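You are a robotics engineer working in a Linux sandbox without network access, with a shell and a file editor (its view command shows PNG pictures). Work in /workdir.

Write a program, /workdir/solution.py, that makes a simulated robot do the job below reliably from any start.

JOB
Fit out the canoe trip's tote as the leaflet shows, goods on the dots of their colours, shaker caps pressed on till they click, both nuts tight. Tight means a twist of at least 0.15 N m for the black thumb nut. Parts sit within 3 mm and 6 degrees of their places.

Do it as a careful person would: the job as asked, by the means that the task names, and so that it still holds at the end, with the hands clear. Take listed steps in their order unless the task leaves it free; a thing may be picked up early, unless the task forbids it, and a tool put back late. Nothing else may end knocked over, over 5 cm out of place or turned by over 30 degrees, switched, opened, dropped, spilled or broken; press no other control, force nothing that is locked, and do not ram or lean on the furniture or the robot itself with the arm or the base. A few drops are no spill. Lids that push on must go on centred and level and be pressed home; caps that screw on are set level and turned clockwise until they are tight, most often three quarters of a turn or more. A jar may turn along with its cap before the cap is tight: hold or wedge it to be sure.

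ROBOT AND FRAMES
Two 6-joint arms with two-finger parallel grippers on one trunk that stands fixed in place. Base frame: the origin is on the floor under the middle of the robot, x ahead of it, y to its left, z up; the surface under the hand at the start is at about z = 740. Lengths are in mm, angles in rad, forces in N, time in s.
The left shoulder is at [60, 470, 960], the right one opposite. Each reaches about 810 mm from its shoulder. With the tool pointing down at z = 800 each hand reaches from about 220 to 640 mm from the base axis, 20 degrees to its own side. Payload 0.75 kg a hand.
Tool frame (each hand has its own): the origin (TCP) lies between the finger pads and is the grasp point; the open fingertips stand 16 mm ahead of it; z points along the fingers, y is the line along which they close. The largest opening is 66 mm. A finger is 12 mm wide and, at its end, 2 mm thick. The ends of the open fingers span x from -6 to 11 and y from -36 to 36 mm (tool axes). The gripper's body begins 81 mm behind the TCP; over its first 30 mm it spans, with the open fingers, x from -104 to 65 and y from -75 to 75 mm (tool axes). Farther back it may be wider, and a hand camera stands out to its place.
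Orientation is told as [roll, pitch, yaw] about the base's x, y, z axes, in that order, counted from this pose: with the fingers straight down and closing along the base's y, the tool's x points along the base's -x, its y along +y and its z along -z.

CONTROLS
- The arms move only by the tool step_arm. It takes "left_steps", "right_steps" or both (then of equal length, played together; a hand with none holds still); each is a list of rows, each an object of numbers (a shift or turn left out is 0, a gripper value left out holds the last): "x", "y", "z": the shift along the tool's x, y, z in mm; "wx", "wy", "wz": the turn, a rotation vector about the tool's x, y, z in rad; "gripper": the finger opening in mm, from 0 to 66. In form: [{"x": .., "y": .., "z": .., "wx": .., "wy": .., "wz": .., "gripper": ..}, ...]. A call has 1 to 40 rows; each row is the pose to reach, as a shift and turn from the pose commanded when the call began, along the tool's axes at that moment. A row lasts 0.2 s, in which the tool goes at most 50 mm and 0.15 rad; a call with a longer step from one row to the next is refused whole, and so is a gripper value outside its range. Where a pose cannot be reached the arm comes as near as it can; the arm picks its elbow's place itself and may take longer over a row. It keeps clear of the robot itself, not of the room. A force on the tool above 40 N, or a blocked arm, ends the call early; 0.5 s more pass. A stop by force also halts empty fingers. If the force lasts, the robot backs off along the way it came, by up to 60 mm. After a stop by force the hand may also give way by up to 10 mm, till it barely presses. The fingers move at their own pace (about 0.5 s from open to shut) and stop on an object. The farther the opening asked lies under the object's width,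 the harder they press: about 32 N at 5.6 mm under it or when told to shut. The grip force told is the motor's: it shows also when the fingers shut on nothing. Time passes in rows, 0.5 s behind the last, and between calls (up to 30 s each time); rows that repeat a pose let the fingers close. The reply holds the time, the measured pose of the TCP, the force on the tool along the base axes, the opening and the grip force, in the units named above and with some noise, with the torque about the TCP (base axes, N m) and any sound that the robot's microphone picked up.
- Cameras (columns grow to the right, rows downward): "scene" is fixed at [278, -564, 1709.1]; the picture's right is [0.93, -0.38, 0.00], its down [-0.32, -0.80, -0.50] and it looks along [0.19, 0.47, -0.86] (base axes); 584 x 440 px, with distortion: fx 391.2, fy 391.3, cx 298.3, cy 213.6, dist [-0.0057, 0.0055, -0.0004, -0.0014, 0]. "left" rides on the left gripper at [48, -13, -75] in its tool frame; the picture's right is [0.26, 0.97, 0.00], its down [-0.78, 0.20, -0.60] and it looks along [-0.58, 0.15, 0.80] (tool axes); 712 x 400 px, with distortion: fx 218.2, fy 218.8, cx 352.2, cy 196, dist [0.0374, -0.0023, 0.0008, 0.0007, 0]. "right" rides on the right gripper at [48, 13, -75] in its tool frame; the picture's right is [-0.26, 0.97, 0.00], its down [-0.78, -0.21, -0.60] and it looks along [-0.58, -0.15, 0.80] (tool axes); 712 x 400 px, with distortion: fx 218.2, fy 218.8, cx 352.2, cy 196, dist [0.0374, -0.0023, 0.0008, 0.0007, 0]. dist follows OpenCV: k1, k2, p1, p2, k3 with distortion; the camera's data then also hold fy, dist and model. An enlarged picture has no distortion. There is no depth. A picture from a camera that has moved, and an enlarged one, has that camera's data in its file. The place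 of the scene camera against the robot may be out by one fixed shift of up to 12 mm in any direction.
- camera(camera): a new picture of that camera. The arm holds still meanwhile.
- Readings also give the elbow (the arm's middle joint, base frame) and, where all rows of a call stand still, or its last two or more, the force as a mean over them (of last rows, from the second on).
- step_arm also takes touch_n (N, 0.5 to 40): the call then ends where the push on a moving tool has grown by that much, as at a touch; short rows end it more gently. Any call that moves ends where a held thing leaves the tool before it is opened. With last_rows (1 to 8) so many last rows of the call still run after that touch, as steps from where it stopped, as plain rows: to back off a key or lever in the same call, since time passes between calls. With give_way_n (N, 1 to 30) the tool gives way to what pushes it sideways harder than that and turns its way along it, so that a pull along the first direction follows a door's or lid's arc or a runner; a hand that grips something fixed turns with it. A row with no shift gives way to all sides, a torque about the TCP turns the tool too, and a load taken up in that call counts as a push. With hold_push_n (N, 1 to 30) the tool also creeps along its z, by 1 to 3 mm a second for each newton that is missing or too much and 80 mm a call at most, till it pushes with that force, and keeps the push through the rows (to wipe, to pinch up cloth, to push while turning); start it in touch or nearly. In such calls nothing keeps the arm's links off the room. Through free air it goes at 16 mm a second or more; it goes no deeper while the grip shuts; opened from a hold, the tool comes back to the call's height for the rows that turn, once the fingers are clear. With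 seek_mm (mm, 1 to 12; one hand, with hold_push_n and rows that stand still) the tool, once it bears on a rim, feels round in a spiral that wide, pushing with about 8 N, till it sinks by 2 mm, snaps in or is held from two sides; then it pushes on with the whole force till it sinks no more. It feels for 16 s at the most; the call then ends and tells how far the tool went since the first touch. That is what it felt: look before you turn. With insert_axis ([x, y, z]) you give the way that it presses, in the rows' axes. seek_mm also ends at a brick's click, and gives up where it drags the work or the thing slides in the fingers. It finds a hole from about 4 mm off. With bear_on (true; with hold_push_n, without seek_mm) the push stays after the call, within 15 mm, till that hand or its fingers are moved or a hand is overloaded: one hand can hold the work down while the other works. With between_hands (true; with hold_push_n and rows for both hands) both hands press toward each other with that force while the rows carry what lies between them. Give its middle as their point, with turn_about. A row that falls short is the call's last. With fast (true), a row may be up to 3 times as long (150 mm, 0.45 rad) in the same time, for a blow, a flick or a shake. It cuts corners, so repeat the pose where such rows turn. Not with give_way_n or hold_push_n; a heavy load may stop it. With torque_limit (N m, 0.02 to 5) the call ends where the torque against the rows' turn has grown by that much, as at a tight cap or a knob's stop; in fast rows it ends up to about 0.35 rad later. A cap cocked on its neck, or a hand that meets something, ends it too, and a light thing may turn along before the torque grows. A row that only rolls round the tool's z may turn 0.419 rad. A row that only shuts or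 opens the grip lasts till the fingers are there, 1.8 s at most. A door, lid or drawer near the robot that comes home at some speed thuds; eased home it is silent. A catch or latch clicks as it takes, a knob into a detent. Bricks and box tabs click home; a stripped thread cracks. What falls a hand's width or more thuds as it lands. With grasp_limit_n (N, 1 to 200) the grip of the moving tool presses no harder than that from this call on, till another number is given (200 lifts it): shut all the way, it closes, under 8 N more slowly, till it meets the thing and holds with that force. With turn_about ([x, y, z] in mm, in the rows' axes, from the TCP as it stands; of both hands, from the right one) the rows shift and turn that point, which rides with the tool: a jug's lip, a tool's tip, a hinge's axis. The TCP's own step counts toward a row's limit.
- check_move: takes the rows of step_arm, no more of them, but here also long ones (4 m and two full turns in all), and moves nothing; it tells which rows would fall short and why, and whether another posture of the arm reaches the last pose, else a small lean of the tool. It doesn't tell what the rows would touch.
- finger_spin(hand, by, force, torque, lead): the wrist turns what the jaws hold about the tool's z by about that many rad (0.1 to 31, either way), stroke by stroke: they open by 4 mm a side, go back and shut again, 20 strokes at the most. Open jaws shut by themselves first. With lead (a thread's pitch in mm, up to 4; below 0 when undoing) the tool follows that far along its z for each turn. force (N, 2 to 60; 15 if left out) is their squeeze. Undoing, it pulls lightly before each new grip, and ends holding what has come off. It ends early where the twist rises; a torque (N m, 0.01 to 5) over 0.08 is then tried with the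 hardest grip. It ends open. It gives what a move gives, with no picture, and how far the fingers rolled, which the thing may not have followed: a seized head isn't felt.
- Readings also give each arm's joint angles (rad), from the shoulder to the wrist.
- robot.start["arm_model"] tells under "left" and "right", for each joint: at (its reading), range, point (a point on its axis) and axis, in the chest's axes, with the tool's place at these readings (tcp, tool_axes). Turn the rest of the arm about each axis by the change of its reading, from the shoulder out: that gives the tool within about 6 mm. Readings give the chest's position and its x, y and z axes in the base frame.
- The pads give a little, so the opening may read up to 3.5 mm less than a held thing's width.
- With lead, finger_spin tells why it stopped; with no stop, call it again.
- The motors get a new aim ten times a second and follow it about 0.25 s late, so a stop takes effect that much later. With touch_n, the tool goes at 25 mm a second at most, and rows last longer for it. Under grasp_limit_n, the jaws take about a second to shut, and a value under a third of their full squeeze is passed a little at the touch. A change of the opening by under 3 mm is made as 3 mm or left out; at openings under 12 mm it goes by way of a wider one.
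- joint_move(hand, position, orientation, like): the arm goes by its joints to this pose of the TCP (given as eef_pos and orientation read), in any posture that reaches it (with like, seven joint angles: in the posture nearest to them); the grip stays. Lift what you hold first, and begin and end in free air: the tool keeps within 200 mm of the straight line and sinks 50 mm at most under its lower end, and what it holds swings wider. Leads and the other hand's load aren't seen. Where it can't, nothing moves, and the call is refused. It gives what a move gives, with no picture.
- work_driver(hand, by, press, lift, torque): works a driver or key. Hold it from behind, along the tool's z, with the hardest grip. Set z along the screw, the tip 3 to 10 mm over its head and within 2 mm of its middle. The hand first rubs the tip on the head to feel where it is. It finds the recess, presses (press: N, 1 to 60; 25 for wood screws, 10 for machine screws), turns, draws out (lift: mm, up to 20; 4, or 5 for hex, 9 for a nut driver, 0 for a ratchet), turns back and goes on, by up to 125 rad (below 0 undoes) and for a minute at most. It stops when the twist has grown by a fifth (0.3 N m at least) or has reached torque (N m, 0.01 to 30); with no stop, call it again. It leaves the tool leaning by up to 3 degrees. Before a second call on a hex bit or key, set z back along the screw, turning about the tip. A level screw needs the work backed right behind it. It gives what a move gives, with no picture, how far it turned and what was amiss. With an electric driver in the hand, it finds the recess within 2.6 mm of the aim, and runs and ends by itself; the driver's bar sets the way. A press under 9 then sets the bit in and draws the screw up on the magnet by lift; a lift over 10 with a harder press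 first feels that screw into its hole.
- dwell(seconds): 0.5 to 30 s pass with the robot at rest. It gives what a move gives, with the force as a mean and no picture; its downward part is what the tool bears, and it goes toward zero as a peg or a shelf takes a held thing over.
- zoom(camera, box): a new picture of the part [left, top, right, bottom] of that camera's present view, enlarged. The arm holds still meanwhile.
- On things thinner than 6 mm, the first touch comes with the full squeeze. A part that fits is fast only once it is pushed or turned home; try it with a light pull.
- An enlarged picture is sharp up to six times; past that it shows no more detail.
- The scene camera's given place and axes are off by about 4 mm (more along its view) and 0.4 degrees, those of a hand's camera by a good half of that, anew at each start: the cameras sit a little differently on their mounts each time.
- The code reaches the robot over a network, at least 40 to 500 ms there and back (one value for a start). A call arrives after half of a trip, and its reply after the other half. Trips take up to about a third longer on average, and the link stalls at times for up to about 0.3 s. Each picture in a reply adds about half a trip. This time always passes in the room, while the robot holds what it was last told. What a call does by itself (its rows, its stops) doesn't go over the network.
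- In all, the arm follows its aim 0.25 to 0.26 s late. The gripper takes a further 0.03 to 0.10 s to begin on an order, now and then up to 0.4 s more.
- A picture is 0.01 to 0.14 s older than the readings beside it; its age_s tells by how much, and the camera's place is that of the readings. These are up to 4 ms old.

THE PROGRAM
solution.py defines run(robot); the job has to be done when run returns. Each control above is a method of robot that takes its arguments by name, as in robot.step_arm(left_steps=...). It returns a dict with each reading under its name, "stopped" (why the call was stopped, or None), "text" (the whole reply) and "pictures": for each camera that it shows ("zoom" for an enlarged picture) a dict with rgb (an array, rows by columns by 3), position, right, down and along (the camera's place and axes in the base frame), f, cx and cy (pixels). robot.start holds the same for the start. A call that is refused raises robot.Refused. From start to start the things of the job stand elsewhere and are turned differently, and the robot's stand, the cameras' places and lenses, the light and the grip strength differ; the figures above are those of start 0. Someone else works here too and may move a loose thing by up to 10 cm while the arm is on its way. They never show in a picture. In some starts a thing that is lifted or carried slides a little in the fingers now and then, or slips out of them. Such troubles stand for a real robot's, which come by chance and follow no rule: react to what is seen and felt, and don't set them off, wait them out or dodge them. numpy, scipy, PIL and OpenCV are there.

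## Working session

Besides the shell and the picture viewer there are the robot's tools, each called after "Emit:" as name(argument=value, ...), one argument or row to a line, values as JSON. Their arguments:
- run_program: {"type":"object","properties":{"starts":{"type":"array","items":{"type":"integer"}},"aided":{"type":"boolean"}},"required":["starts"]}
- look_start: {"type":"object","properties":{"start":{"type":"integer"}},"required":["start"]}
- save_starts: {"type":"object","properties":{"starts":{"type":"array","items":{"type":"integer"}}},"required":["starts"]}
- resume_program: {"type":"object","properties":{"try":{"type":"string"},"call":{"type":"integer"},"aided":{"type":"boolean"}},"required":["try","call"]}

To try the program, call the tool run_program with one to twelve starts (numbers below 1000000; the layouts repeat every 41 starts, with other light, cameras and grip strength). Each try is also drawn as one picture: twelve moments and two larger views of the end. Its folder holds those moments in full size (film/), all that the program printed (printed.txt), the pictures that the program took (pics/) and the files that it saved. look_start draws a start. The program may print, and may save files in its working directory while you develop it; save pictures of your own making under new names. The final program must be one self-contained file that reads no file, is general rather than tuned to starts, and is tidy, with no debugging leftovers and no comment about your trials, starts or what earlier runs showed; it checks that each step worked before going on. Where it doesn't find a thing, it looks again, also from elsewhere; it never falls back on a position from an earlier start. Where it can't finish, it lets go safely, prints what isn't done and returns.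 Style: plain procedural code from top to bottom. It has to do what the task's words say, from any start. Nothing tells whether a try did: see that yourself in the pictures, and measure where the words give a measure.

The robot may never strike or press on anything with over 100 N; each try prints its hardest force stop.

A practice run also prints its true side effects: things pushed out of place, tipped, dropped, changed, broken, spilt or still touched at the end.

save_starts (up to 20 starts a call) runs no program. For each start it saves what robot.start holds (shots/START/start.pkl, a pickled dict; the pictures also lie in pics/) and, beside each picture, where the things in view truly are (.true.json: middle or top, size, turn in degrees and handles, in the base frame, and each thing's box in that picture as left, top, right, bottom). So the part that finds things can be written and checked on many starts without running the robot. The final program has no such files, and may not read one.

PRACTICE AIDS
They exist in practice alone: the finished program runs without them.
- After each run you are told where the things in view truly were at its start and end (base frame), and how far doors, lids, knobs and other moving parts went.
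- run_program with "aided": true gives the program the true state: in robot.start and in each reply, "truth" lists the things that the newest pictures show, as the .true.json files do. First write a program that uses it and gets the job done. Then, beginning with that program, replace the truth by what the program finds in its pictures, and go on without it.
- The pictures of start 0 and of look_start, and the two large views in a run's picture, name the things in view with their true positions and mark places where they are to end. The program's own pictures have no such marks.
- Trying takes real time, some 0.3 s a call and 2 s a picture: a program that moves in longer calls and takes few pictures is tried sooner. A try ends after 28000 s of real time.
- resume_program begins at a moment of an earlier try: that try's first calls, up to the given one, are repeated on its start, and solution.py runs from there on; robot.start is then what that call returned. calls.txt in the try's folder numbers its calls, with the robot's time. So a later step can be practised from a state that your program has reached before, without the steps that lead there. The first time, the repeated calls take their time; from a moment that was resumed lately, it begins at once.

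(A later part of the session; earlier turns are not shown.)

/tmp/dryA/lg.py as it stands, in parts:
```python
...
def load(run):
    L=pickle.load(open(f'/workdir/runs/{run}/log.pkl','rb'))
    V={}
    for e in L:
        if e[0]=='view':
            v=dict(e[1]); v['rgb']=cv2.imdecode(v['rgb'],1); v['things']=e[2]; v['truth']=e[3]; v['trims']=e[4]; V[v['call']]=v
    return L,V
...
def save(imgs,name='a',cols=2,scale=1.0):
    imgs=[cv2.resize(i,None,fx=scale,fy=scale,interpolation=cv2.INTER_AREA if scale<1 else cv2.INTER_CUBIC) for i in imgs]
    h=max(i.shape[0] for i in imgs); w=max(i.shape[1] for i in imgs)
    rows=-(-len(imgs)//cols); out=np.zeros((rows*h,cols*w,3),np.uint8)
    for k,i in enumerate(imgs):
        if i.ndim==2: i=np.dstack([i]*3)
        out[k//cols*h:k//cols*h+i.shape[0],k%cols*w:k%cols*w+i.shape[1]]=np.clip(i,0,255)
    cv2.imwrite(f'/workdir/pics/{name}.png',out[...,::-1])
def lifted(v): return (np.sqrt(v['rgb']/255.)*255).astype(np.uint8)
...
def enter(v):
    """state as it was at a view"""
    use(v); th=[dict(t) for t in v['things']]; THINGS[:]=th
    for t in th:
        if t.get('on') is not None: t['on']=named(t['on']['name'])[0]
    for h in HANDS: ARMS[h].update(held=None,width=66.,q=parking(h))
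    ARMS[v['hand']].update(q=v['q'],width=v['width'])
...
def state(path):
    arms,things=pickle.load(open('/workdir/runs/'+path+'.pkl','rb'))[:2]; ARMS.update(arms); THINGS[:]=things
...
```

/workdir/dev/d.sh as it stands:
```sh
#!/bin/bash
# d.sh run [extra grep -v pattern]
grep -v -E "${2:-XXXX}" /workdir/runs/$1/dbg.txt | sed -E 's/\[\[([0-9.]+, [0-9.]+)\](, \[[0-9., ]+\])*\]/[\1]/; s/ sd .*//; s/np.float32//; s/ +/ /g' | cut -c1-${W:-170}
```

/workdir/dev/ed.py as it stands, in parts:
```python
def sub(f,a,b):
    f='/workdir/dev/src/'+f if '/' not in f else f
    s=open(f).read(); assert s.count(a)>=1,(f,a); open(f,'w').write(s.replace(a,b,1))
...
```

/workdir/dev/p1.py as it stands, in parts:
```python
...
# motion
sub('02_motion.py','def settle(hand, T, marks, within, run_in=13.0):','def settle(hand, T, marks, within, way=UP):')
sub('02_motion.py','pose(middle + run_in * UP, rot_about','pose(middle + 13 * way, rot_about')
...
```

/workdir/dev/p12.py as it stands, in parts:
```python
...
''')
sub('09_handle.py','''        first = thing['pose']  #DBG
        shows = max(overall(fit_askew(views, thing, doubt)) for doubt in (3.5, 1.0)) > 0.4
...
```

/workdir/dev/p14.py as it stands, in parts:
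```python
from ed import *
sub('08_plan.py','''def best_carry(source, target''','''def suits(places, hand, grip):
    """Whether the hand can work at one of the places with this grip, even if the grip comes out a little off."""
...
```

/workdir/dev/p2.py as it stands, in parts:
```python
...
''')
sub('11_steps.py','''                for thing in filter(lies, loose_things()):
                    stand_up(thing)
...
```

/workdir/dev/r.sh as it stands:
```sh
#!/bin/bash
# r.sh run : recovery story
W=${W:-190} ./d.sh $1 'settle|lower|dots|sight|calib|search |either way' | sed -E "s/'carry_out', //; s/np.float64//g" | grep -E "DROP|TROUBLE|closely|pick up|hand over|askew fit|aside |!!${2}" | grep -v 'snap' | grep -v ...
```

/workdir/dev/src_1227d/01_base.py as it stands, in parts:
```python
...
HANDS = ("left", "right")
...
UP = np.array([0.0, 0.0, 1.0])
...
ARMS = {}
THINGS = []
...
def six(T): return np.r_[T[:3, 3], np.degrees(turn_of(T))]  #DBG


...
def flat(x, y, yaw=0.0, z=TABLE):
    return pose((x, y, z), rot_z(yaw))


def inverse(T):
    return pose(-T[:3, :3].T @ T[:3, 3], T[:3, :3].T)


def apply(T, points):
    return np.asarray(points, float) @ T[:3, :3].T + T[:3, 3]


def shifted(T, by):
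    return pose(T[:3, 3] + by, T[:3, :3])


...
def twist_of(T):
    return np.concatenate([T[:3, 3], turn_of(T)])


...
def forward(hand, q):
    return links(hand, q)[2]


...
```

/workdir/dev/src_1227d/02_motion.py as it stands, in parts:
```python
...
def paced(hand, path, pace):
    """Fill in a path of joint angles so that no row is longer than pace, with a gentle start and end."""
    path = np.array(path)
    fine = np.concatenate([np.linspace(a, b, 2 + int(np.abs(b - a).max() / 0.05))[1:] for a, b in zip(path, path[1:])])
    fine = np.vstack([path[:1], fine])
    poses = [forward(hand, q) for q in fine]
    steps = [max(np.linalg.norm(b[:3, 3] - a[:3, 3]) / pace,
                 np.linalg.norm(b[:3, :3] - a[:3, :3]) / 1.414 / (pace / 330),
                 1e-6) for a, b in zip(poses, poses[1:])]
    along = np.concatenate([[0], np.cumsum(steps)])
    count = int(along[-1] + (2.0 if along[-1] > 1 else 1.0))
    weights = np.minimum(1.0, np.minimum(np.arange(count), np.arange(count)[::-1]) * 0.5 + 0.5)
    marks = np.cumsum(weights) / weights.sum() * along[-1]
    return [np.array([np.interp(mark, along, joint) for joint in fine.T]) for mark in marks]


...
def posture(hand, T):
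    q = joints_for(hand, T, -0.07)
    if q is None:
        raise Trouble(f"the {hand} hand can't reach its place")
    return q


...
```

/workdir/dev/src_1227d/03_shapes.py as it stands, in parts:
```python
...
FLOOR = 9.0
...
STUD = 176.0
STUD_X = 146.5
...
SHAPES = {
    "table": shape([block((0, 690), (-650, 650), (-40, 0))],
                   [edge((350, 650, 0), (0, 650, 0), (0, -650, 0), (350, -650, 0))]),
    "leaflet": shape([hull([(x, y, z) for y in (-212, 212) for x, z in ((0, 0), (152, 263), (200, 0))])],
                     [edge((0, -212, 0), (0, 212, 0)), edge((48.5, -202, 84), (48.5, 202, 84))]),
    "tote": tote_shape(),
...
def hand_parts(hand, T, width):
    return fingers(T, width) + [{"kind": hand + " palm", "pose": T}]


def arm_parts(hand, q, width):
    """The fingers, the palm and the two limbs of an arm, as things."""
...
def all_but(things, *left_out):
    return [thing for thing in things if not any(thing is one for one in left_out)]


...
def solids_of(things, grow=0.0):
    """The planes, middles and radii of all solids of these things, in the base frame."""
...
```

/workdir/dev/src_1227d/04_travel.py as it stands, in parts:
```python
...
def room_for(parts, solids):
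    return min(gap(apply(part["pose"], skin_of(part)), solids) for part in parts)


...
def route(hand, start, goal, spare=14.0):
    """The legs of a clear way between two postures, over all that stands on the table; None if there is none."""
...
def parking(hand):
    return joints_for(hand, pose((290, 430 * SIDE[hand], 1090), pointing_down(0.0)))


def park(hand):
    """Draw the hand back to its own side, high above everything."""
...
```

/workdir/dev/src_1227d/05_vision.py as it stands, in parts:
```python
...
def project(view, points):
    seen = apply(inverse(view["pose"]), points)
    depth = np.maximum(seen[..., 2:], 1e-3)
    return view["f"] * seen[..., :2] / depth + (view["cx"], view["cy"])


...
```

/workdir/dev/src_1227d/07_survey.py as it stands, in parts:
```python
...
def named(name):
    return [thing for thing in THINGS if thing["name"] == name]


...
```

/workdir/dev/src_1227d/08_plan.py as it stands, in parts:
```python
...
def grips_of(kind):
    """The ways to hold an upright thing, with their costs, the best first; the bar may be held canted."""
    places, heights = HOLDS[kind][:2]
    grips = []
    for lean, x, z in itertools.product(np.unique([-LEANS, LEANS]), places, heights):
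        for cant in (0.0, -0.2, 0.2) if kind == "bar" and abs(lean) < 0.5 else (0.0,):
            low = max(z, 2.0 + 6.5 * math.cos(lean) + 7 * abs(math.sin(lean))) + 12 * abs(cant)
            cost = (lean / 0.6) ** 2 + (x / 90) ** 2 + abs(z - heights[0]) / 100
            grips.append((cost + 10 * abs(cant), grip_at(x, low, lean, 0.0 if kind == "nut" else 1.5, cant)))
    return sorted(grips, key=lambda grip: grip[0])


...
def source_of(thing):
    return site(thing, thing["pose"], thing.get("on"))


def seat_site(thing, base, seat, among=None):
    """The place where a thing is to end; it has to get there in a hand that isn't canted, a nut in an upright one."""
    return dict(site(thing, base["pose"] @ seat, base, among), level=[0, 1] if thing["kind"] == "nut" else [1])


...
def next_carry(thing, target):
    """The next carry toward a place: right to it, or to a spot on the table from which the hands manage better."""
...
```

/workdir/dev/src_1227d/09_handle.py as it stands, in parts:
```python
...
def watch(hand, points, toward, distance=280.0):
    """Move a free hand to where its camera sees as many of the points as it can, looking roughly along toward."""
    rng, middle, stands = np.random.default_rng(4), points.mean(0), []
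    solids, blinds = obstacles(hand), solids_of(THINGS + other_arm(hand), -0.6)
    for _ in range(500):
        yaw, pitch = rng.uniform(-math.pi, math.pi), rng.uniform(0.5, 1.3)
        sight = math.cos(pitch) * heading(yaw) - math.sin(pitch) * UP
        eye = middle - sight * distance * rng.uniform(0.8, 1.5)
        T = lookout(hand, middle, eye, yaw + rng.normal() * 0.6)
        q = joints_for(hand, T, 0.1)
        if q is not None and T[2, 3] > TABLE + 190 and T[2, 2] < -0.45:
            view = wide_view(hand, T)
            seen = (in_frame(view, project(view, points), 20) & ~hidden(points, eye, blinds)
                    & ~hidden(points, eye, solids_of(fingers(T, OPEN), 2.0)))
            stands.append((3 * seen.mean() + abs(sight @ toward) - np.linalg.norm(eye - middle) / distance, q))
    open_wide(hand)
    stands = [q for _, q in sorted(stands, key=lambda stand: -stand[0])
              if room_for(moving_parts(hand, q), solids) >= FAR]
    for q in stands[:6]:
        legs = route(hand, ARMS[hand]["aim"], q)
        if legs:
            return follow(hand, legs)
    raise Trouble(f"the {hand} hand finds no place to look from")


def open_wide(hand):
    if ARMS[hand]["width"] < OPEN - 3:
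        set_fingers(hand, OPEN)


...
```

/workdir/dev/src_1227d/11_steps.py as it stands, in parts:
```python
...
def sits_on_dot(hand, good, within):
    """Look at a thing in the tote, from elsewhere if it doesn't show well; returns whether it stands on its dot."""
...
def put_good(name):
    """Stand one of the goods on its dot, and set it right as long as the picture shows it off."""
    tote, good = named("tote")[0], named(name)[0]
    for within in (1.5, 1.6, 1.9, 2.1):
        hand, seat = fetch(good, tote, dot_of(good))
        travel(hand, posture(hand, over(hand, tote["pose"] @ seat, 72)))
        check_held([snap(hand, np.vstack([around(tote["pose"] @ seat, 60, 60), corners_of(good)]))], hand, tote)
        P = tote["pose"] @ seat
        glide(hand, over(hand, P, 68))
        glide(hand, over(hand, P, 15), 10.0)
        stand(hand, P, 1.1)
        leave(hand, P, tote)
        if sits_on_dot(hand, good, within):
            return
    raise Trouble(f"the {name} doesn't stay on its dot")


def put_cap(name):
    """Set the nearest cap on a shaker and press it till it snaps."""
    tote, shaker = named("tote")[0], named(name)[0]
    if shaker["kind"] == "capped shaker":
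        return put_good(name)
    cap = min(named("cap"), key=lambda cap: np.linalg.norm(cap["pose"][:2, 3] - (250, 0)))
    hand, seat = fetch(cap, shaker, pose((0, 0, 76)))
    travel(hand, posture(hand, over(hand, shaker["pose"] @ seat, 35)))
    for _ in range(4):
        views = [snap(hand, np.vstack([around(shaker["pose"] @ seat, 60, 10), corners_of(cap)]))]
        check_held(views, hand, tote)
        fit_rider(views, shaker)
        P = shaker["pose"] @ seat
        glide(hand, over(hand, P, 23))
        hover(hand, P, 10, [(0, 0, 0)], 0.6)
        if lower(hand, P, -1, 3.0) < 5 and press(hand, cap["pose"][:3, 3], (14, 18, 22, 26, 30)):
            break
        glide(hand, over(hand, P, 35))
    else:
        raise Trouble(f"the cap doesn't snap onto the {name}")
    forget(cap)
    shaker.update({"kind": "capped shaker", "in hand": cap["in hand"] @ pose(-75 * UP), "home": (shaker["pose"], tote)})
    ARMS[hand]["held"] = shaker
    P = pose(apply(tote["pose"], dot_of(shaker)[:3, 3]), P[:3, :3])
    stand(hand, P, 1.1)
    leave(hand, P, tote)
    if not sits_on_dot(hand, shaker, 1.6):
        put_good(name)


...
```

```bash
cd /workdir/dev; for s in 210 207 213; do echo == $s; N=20 ./r.sh 060_start$s | cut -c1-210; done; W=150 ./d.sh 060_start207 'search|sight' | awk -F'[][ ]' '$2>=120 && $2<=300' | grep -B45 "doesn't go in" | head -50
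```

```text
== 210
[90 142s] aside bar left 0.01 [1.5, 0.0, 19.5, 0.0, 180.0, 0.0] [401.76, 471.39, 740.0, 0.0, 0.0, -0.35]
[124 248s] TROUBLE row 11 steps farther than a row can; nothing moved ['put_long_divider', 'slot_in', 'fetch', 'take', 'grasp', 'travel', 'follow', 'play_rows', 'call', '_answer
[492 924s] TROUBLE the cap isn't where it was ['put_cap', 'fetch', 'take', 'grasp', 'look_before_grasp', 'fit_standing']
== 207
[89 150s] aside bar left 0.01 [1.5, 0.0, 19.5, 0.0, 180.0, 0.0] [412.68, 473.53, 740.0, 0.0, 0.0, 0.01]
[223 395s] TROUBLE the long divider doesn't go in ['put_long_divider', 'slot_in']
[501 900s] !! right ['heard: thud', 'stopped in row 9 (right hand): the held thing left the tool; the commanded pose is now the measured one']
[501 900s] TROUBLE the right hand was stopped on its way ['put_good', 'travel', 'follow']
[550 971s] closely pepper shaker 0.6700000166893005 341 [467.79, -429.18, 740.35, -0.19, -0.09, -0.0]
[550 971s] closely pepper shaker 0.8399999737739563 184 [467.69, -428.86, 814.36, 179.76, -0.0, 0.16]
[568 1007s] TROUBLE the cinnamon shaker isn't where it was ['put_good', 'fetch', 'take', 'grasp', 'look_before_grasp', 'fit_standing']
[679 1222s] !! left ['stopped in row 5 (left hand): the held thing left the tool; the commanded pose is now the measured one']
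[679 1222s] TROUBLE the left hand was stopped on its way up ['put_good', 'fetch', 'take', 'lift']
[728 1296s] closely chili shaker 0.7300000190734863 340 [453.14, 28.5, 740.41, -0.11, 0.0, 70.12]
[728 1296s] closely chili shaker 0.8899999856948853 180 [453.09, 28.75, 814.68, 147.18, 103.28, -0.02]
== 213
[90 165s] aside bar left 0.03 [1.5, 0.0, 19.5, 0.0, 180.0, 0.0] [302.98, 276.19, 740.0, 0.0, 0.0, -89.41]
[170 357s] !! right ['right hand out of reach, approached as far as the arm can: row 4 (row 4: the arm would meet the other arm; short by 5.0 mm and 0.017 rad)']
[170 357s] TROUBLE the right hand was stopped on its way ['put_short_divider', 'slot_in', 'fetch', 'take', 'grasp', 'travel', 'park', 'follow']
[403 822s] !! right ['stopped in row 6 (right hand): the held thing left the tool; the commanded pose is now the measured one']
[403 822s] TROUBLE the right hand was stopped on its way up ['put_good', 'fetch', 'take', 'lift']
[453 908s] closely oil flask 0.8199999928474426 340 [418.36, -465.55, 740.37, -0.28, 0.1, 20.61]
[453 908s] closely oil flask 0.23000000417232513 256 [419.24, -467.46, 855.65, -173.95, -31.63, 0.56]
[578 1201s] TROUBLE the salt shaker doesn't go down ['put_good', 'stand']
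[762 1572s] TROUBLE the cap isn't in the fingers ['put_cap', 'fetch', 'take', 'grasp']
[157 313s] at (np.float64(4.878670260690147), np.float64(43.972617238299335))
[160 315s] held long divider [0.88, 570.0] 0.87 slid [0.03, 0.0, 0.04, -0.04, -0.26, -0.02] base [-0.14, -0.17, -0.51, 0.04, -0.09, -0.0]
[160 315s] at (np.float64(3.696155519639837), np.float64(69.48259112534083))
[164 323s] settle left 3 0.4 [-0.89, 0.3]
[165 325s] lower 36.0 [-0.26, -0.07, 36.55, 0.0, -0.07, 0.09] [0.6, -0.2, 1.2]
[167 325s] held long divider [0.87, 569.0] 0.88 slid [0.0, 0.02, -0.01, -0.01, 0.03, -0.01] base [0.31, 0.5, -0.59, 0.04, -0.02, 0.02]
[167 325s] at (np.float64(0.47250460410620326), np.float64(36.65386839815858))
[168 328s] lower 23.0 [-0.11, -0.2, 22.97, 0.09, 0.11, -0.02] [-0.9, -0.2, 1.0]
[170 328s] held long divider [0.87, 539.0] 0.89 slid [-0.05, -0.0, -0.05, -0.01, 0.01, -0.03] base [0.03, -0.06, -0.23, 0.04, -0.04, -0.03]
[170 328s] at (np.float64(0.39868122208454404), np.float64(23.20898963506602))
[171 331s] lower 10.0 [1.08, 0.38, 18.64, 0.09, -0.18, -0.09] [-4.5, 8.0, 11.0]
[173 331s] held long divider [0.88, 530.0] 0.9 slid [0.0, -0.01, 0.0, 0.14, -0.01, -0.19] base [-0.22, -0.55, -0.11, 0.09, -0.02, 0.13]
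[173 331s] at (np.float64(0.8139011563194938), np.float64(18.99512606362373))
[176 333s] held long divider [0.87, 576.0] 0.87 slid [0.08, 0.01, 0.03, 0.03, 0.02, 0.04] base [-0.18, -0.19, -0.64, 0.05, -0.06, 0.04]
[176 333s] at (np.float64(0.3471486326099395), np.float64(57.713178094660975))
[184 349s] settle left 7 0.61 [0.24, 0.95]
[185 351s] lower 36.0 [-0.22, -0.28, 36.01, 0.12, 0.21, 0.21] [0.3, -0.5, 1.5]
[187 351s] held long divider [0.88, 568.0] 0.89 slid [-0.01, 0.02, 0.06, -0.16, 0.01, 0.14] base [0.01, -0.02, -0.41, 0.04, -0.03, 0.05]
[187 351s] at (np.float64(0.27493302932011426), np.float64(36.00804618741938))
[188 354s] lower 23.0 [-0.62, -0.64, 22.53, -0.07, 0.03, 0.26] [0.4, 0.9, 1.0]
[190 354s] held long divider [0.86, 542.0] 0.89 slid [-0.03, -0.04, -0.11, -0.19, -0.0, 0.23] base [0.26, 0.12, -0.37, 0.04, -0.05, -0.02]
[190 354s] at (np.float64(0.7747319177037696), np.float64(22.954709643658816))
[191 357s] lower 10.0 [1.04, -0.02, 17.95, 0.08, -0.35, 0.1] [-4.5, 8.4, 11.2]
[193 357s] held long divider [0.84, 531.0] 0.87 slid [-0.06, 0.0, 0.05, 0.23, 0.0, -0.09] base [-0.47, -0.4, -0.32, 0.05, -0.01, 0.14]
[193 357s] at (np.float64(0.8196240828021151), np.float64(18.65776942351556))
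[196 359s] held long divider [0.86, 574.0] 0.84 slid [0.04, 0.01, 0.06, -0.04, -0.03, 0.03] base [0.0, -0.14, -0.63, 0.03, -0.09, 0.06]
[196 359s] at (np.float64(1.0982370372562444), np.float64(57.490283458151794))
[201 369s] settle left 4 0.49 [0.44, -0.03]
[202 371s] lower 36.0 [-0.09, 0.0, 35.81, 0.19, 0.12, -0.11] [-0.2, 0.6, 0.2]
[204 371s] held long divider [0.87, 566.0] 0.84 slid [0.07, -0.01, -0.03, -0.0, -0.0, -0.14] base [-0.09, 0.2, -0.6, 0.05, -0.04, 0.04]
[204 371s] at (np.float64(0.3744631145410795), np.float64(35.75767389877251))
[205 374s] lower 23.0 [0.84, -0.34, 23.4, 0.01, -0.11, 0.12] [1.6, 0.2, 1.3]
[207 374s] held long divider [0.89, 541.0] 0.85 slid [-0.06, 0.01, -0.05, -0.11, -0.03, 0.07] base [-0.05, -0.05, -0.46, 0.04, -0.05, -0.01]
[207 374s] at (np.float64(0.7348438438223834), np.float64(23.227106285741797))
[208 377s] lower 10.0 [1.03, 0.94, 18.5, 0.29, -0.29, 0.08] [-3.1, 7.4, 11.9]
[210 377s] held long divider [0.88, 530.0] 0.87 slid [-0.05, -0.01, 0.06, 0.28, 0.03, 0.08] base [0.37, 0.06, -0.37, 0.05, -0.03, -0.04]
[210 377s] at (np.float64(0.8663895378405189), np.float64(18.920668331627894))
[213 379s] held long divider [0.86, 574.0] 0.84 slid [0.1, -0.08, -0.55, -0.08, -0.11, -0.02] base [-0.31, -0.44, -0.56, 0.01, -0.13, 0.08]
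[213 379s] at (np.float64(0.5484093522120538), np.float64(58.695537226260285))
[216 384s] settle left 2 0.55 [-0.9, -0.94]
[217 386s] lower 36.0 [-0.83, 0.5, 38.77, 0.16, 0.19, 0.08] [-0.2, 2.7, 2.5]
[219 391s] settle left 2 0.41 [1.1, 0.49]
[220 393s] lower 36.0 [-0.73, 0.11, 38.19, 0.1, 0.2, 0.15] [0.1, 0.4, 3.1]
[222 393s] held long divider [0.86, 562.0] 0.84 slid [0.07, 0.11, 0.38, -0.04, -2.46, -0.06] base [-0.0, 0.29, -0.47, 0.06, -0.06, 0.0]
[222 393s] at (np.float64(1.4728653031028538), np.float64(41.98579292535737))
[223 395s] TROUBLE the long divider doesn't go in ['carry_out', 'put_long_divider', 'slot_in']
```

```bash
cd /workdir/dev; sed -n 75,171p src/04_travel.py; sed -n '121,126p' /workdir/runs/060_start210/calls.txt;  W=170 ./d.sh 060_start210 'search|sight' | awk -F'[][ ]' '$2>=120 && $2<=124'; W=170 ./d.sh 060_start213 'search|sight' | awk -F'[][ ]' '($2>=750 && $2<=762) || ($2>=556 && $2<=578)'
```

```text
            path[i] = backward(hand, pose(T[:3, 3] + WRIST_TO_TCP * (axes[:, 2] - T[:3, 2]), axes))
    return path


def leg_is_clear(hand, path, solids, ends, spare):
    """Whether the arm can follow the path with room to spare; near the ends it need have no more room than there."""
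    path = np.array(path)
    if not in_range(path, -0.1) or np.abs(np.diff(path, axis=0)).max() > 0.4:
        return False
    for q in path[np.argsort(SPREAD[:len(path)])]:
        parts = moving_parts(hand, q)
        wanted = min([spare] + [room - 1.5 + 0.1 * np.linalg.norm(parts[2]["pose"][:3, 3] - place)
                                for place, room in ends])
        if min(room_for(parts, solids), off_base(hand, q)) < wanted:
            return False
    return True


def raised(hand, q, rise):
    """Joint angles for the tool that much higher, leaning and drawn in as far as the arm's reach asks."""
    T = true_tool(hand, q)
    out = heading(outward(hand, T))
    for k in range(60):
        axes = rot_about(np.cross(out, UP) * min(0.0175 * k, 0.28)) @ T[:3, :3]
        higher = joints_for(hand, pose(T[:3, 3] + rise * UP - 7.5 * max(0, k - 16) * out, axes), -0.05)
        if higher is not None and np.abs(higher - q).max() < 1.5:
            return higher
    return None


def route(hand, start, goal, spare=14.0):
    """The legs of a clear way between two postures, over all that stands on the table; None if there is none."""
    solids, known, rng = obstacles(hand), {}, np.random.default_rng(3)
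    ends = [(true_tool(hand, q)[:3, 3], min(room_for(moving_parts(hand, q), solids), off_base(hand, q)))
            for q in (start, goal)]

    def legs_through(*stops):
        stops = [start] + [q for q in stops if q is not None] + [goal]
        for a, b in zip(stops, stops[1:]):
            key = a.tobytes() + b.tobytes()
            if key not in known:
                path = leg(hand, a, b)
                known[key] = path if leg_is_clear(hand, path, solids, ends, spare) else None
            if known[key] is None:
                return None
        return [known[a.tobytes() + b.tobytes()] for a, b in zip(stops, stops[1:])]

    rises, above = np.array([0, 25, 55, 90, 130, 180, 240]), []
    ceiling = TABLE + (125 if ARMS[hand]["held"] is None else 160)
    for q in (start, goal):
        lowest = min(apply(part["pose"], skin_of(part))[:, 2].min() for part in moving_parts(hand, q))
        least = max(0.0, ceiling - lowest) if np.linalg.norm(ends[0][0] - ends[1][0]) > 90 else 0.0
        above.append([raised(hand, q, rise) if rise else None for rise in least + rises])
    for i, j in sorted(np.ndindex(len(rises), len(rises)), key=sum):
        legs = legs_through(above[0][i], above[1][j])
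        if legs:
            return legs
    for _ in range(150):
        a, b = (side[rng.integers(5)] for side in above)
        middle = raised(hand, (start + goal) / 2 + rng.normal(size=6) * (0.3, 0.15, 0.3, 0, 0, 0.5),
                        rng.uniform(40, 220))
        if middle is not None and leans_by(hand, middle) < 0.45 + 2 * max(leans_by(hand, q) for q in (start, goal)):
            legs = legs_through(a, middle, b)
            if legs:
                return legs
    return route(hand, start, goal, 0.45 * spare) if spare > 4 else None


def follow(hand, legs):
    pace = 40.0 if ARMS[hand]["held"] is None else 25.0
    if not play_rows(hand, [q for path in legs for q in paced(hand, path, pace) + [path[-1]]]):
        raise Trouble(f"the {hand} hand was stopped on its way")


def parking(hand):
    return joints_for(hand, pose((290, 430 * SIDE[hand], 1090), pointing_down(0.0)))


def park(hand):
    """Draw the hand back to its own side, high above everything."""
    if np.abs(ARMS[hand]["q"] - parking(hand)).max() > 0.15:
        legs = route(hand, ARMS[hand]["aim"], parking(hand))
        if legs is None:
            raise Trouble(f"the {hand} hand can't draw back")
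        follow(hand, legs)


def travel(hand, goal):
    """Take the hand to a posture by a clear way, with the other one out of that way unless it holds something."""
    if ARMS[OTHER[hand]]["held"] is None:
        park(OTHER[hand])
    legs = route(hand, ARMS[hand]["aim"], goal)
    if legs is None:
        raise Trouble(f"the {hand} hand finds no clear way")
    follow(hand, legs)


121 237.6 s step_arm
122 242.6 s step_arm
123 242.7 s zoom
124 247.9 s step_arm
125 249.7 s step_arm
126 252.6 s step_arm
[123 243s] dots 1.8600000143051147 []
[123 243s] fit tote 0.84 854 moved [1.85, 1.97, 0.81, -0.19, -0.14, 1.17]
[123 243s] is at [2.38, 0.29, 0.81, -0.19, -0.14, 0.18]
[123 243s] KEEP k1
[123 243s] plan long divider left 0.09 0.0 False [299.45, 67.64, 749.81]
[124 248s] TROUBLE row 11 steps farther than a row can; nothing moved ['carry_out', 'put_long_divider', 'slot_in', 'fetch', 'take', 'grasp', 'travel', 'follow', 'play_row
[124 248s] KEEP trouble123
[557 1151s] settle right 1 0.71 [-0.58]
[558 1153s] gripped salt shaker 46.3 [0.5, -0.2, 0.94, 0.07, 0.15, -0.39]
[561 1162s] held salt shaker [0.5, 361.0] 0.77 slid [0.04, 0.09, 0.63, -0.17, 1.02, 0.1] base [0.75, -0.69, -0.27, 0.09, -0.09, 0.07]
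[561 1162s] held salt shaker [0.73, 356.0] 0.77 slid [2.07, 0.11, 3.89, 0.01, -0.17, -0.01] base [-0.01, 0.0, -0.27, 0.1, -0.08, 0.0]
[577 1200s] settle right 14 1.21 [2.9]
[578 1201s] lower -2.5 [4.03, 0.05, 5.82, 0.27, -0.88, 0.12] [0.2, 2.8, 10.2]
[578 1201s] TROUBLE the salt shaker doesn't go down ['carry_out', 'put_good', 'stand']
[578 1201s] KEEP trouble577
[750 1548s] lower -2.5 [0.92, -0.13, -0.36, -0.17, 0.05, -0.33] [0.8, -0.1, 3.6]
[754 1553s] fit tote 0.81 1964 moved [0.19, 0.18, 0.08, -0.0, -0.05, -0.09]
[754 1553s] rider cinnamon shaker 0.75 [-0.13, 0.65, 0.03]
[754 1553s] on dot cinnamon shaker 1.29
[754 1553s] KEEP k15
[754 1553s] plan cap right 1.26 30.0 False [378.37, 130.94, 825.57]
[756 1560s] fit cap 0.8 144 moved [0.8, 1.05, 0.65, -0.01, 0.01, 0.0]
[759 1566s] settle right 2 0.87 [-0.03]
[760 1569s] gripped cap 0.0 [-0.39, 0.08, 0.66, 0.0, 0.16, -0.05]
[762 1572s] TROUBLE the cap isn't in the fingers ['carry_out', 'put_cap', 'fetch', 'take', 'grasp']
[762 1572s] KEEP trouble761
```

```bash
cd /workdir/dev; cat > q62.py <<'E'
from lg import *
state('060_start210/k1')
t=named('long divider')[0]; tote=named('tote')[0]
plan=next_carry(t,seat_site(t,tote,flat(0,0,z=FLOOR))); h=plan['hand']
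goal=posture(h,shifted(plan['from']['pose']@plan['grip'],source_of(t)['rise']*UP))
print(np.round(ARMS[h]['aim'],2),np.round(goal,2), np.abs(ARMS['right']['q']-parking('right')).max())
legs=route(h,ARMS[h]['aim'],goal)
rows=[ARMS[h]['aim']]+[q for p in legs for q in paced(h,p,40.)+[p[-1]]]
for k,(a,b) in enumerate(zip(rows,rows[1:])):
    d=twist_of(inverse(forward(h,a))@forward(h,b)); print(k,round(np.linalg.norm(d[:3]),1),round(np.linalg.norm(d[3:]),3),np.round(b-a,3)) if np.linalg.norm(d[:3])>39 or np.linalg.norm(d[3:])>.125 else 0
print(len(rows))
E
python3 q62.py; grep -n "def twist_of" -A4 src/01_base.py
```

```text
[ 1.06  0.68  0.95 -0.    1.65 -2.46] [ 0.48  0.42  1.74 -0.    0.96  0.49] 0.027655665356813047
32 39.9 0.001 [-0.001  0.068  0.043 -0.001 -0.111  0.   ]
35
90:def twist_of(T):
91-    return np.concatenate([T[:3, 3], turn_of(T)])
92-
93-
94-def twisted(x):
```

```bash
cd /workdir/dev; cat > q63.py <<'E'
from lg import *
L,V=load('060_start207'); print([c for c in V if 150<c<176])
v=V[172] if V[172]['hand']=='left' else V[173]; w=V[173] if v is V[172] else V[172]
enter(v); t=named('long divider')[0]; tote=named('tote')[0]
print('grip',np.round(six(inverse(t['in hand'])),1),'tool in tote',np.round(six(inverse(tote['pose'])@v['tool']),1))
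for p in arm_parts('left',v['q'],v['width']): print(p['kind'],room_for([p],solids_of(all_but(THINGS,t))))
print('stud tops in tool',np.round(apply(inverse(v['tool'])@tote['pose'],[(-STUD_X,0,STUD),(STUD_X,0,STUD)]),1))
THINGS.extend(hand_parts('left',v['tool'],v['width']))
ims=[lifted(w),lifted(v)]
im=lifted(w)
for p in hand_parts('left',v['tool'],v['width']):
    for cs in SHAPES[p['kind']]['corners']:
        for px in project(w,apply(p['pose'],cs)): cv2.circle(im,tuple(px.astype(int)),2,(255,0,255),-1)
save([im,lifted(v)])
E
python3 q63.py; W=150 ./d.sh 060_start207 'search|sight' | grep -E "plan long|gripped long"
```

```text
[156, 157, 159, 160, 166, 167, 169, 170, 172, 173, 175]
grip [  22.4    0.    55.5    0.4 -172.8    0. ] tool in tote [-2.350e+01 -1.000e-01  8.320e+01  1.796e+02  4.000e-01  1.100e+01]
finger+ 30.0
finger- 30.0
left palm 4.173023223876953
limb 30.0
limb 30.0
stud tops in tool [[-110.8   -0.4 -107.1]
 [ 180.     0.7  -71.4]]
[119 247s] plan long divider left 0.09 0.0 False [330.48, 70.97, 748.22]
[126 262s] gripped long divider 3.8 [0.79, 0.09, 0.08, 0.25, 0.01, -0.11]
[280 482s] plan long divider left 0.09 0.0 False [329.1, 69.99, 747.93]
[287 504s] gripped long divider 3.8 [0.03, -0.5, 0.64, -0.1, -0.1, 0.22]
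```

```bash
cd /workdir/dev; cat > p15.py <<'E'
from ed import *
sub('02_motion.py','''(2.0 if along[-1] > 1 else 1.0))''','''(2.0 if along[-1] > 0.5 else 1.0))''')
sub('08_plan.py','''abs(z - heights[0]) / 100
''','''((z - heights[0]) / 17) ** 4
''')
sub('11_steps.py','''(1.5, 1.6, 1.9, 2.1)''','''(1.7, 1.9, 2.0, 2.1)''')
sub('11_steps.py','''sits_on_dot(hand, shaker, 1.6)''','''sits_on_dot(hand, shaker, 1.9)''')
sub('09_handle.py','''        open_wide(hand)
    for hand in HANDS:
        park(hand)
''','''        open_wide(hand)
    try:
        park("left")
    except Trouble as trouble:
        print(f"Mishap: {trouble}.")
    for hand in HANDS[::-1]:
        park(hand)
''')
E
python3 p15.py; ./build.sh ulib.py; cat dry3.py | head -70
```

```text
2851 ../solution.py
"""kinematic dry run of the whole job: dry3.py seed... (seed%20 = layout; seeds>=20 are jittered)"""
from lg import *
import time,glob,traceback
OUT=[]
def play_rows(hand,path,pressing=False,grip=None,**o):
    ARMS[hand].update(q=np.array(path[-1]),aim=np.array(path[-1])); carry_along(hand); return True
def set_fingers(hand,w,**o): ARMS[hand]['width']=w
def close_on(hand,w): ARMS[hand]['width']=w-1.2
def fit(views,things,free,reach=12): return [(0.8,300)]*len(things)
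def snap(hand,*a): return {'hand':hand,'pose':tool(hand)}
def find_dots(*a):
    t=named('tote')[0]; put(t,flat(*(t['pose'][:2,3]+rng.normal(size=2)*3),yaw_of(t['pose'])+rng.normal()*0.015)); return [],[]
def dbg(*a):
    if a[0] in('plan','aside','work place','tip grip'): OUT.append(a)
S.play_rows,S.set_fingers,S.close_on,S.fit,S.snap,S.find_dots,S.dbg=play_rows,set_fingers,close_on,fit,snap,find_dots,dbg
S.press=lambda *a:True; S.turn_nut=lambda *a:True; S.nut_height=lambda *a:0.0
_lower=S.lower
S.lower=lambda hand,P,height,pace=6.0:_lower(hand,P,max(height,0.0),pace)
def world(seed):
    global rng
    rng=np.random.default_rng(seed)
    state(sorted(glob.glob(f'/workdir/runs/0[34][39]_start{seed%20}/k0.pkl'))[-1][14:-4])
    if seed>=20:
        goods=[t for t in THINGS if t['name'] in GOODS]; ps=[t['pose'] for t in goods]
        for t,k in zip(goods,rng.permutation(8)): t['pose']=ps[k]
        tote=named('tote')[0]
        if rng.random()<0.5: tote['pose']=tote['pose']@pose(axes=rot_z(np.pi))
        for t in THINGS:
            if t['kind'] in ROUND+('tote','bar','rack'):
                for _ in range(10):
                    P=flat(*(t['pose'][:2,3]+rng.uniform(-25,25,2)),yaw_of(t['pose'])+rng.uniform(-.1,.1)); pts=apply(P,skin_of(t))
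                    if on_table(pts,10,600) and gap(pts,solids_of(all_but(THINGS,t,*named('table'),*riders_of(t))))>22 and min(np.linalg.norm((P[:3,3]-SHOULDER[h])[:2]) for h in HANDS)<755: put(t,P); break
if __name__=='__main__':
  for seed in map(int,sys.argv[1:]):
    world(seed); OUT.clear(); t0=time.time(); res='ok'; slow=(0,'')
    for k,(name,step,args) in enumerate(steps()):
        snapshot=pickle.dumps((ARMS,THINGS,0)); t1=time.time()
        try: step(*args)
        except Exception as e:
            res=f"FAIL k{k} {name}: {e!r} {[f.name for f in traceback.extract_tb(e.__traceback__)][1:]}"; os.makedirs('/workdir/runs/dry',exist_ok=True); open(f'/workdir/runs/dry/f{seed}.pkl','wb').write(snapshot); break
        slow=max(slow,(round(time.time()-t1),name))
    w=[a for a in OUT if a[0]=='work place']; pl=[a for a in OUT if a[0]=='plan']
    print(seed,res,'| tote',w and (np.round(w[0][3]).tolist(),round(w[0][4]),round(float(w[0][2]),1)),'aside',sum(a[0]=='aside' for a in OUT),'tip',sum(a[0]=='tip grip' for a in OUT),'relays',sum(a[5] for a in pl),'worst',pl and max((round(float(a[3]),1),a[1]) for a in pl if not a[5]),'%.0fs'%(time.time()-t0),slow,flush=True)
```

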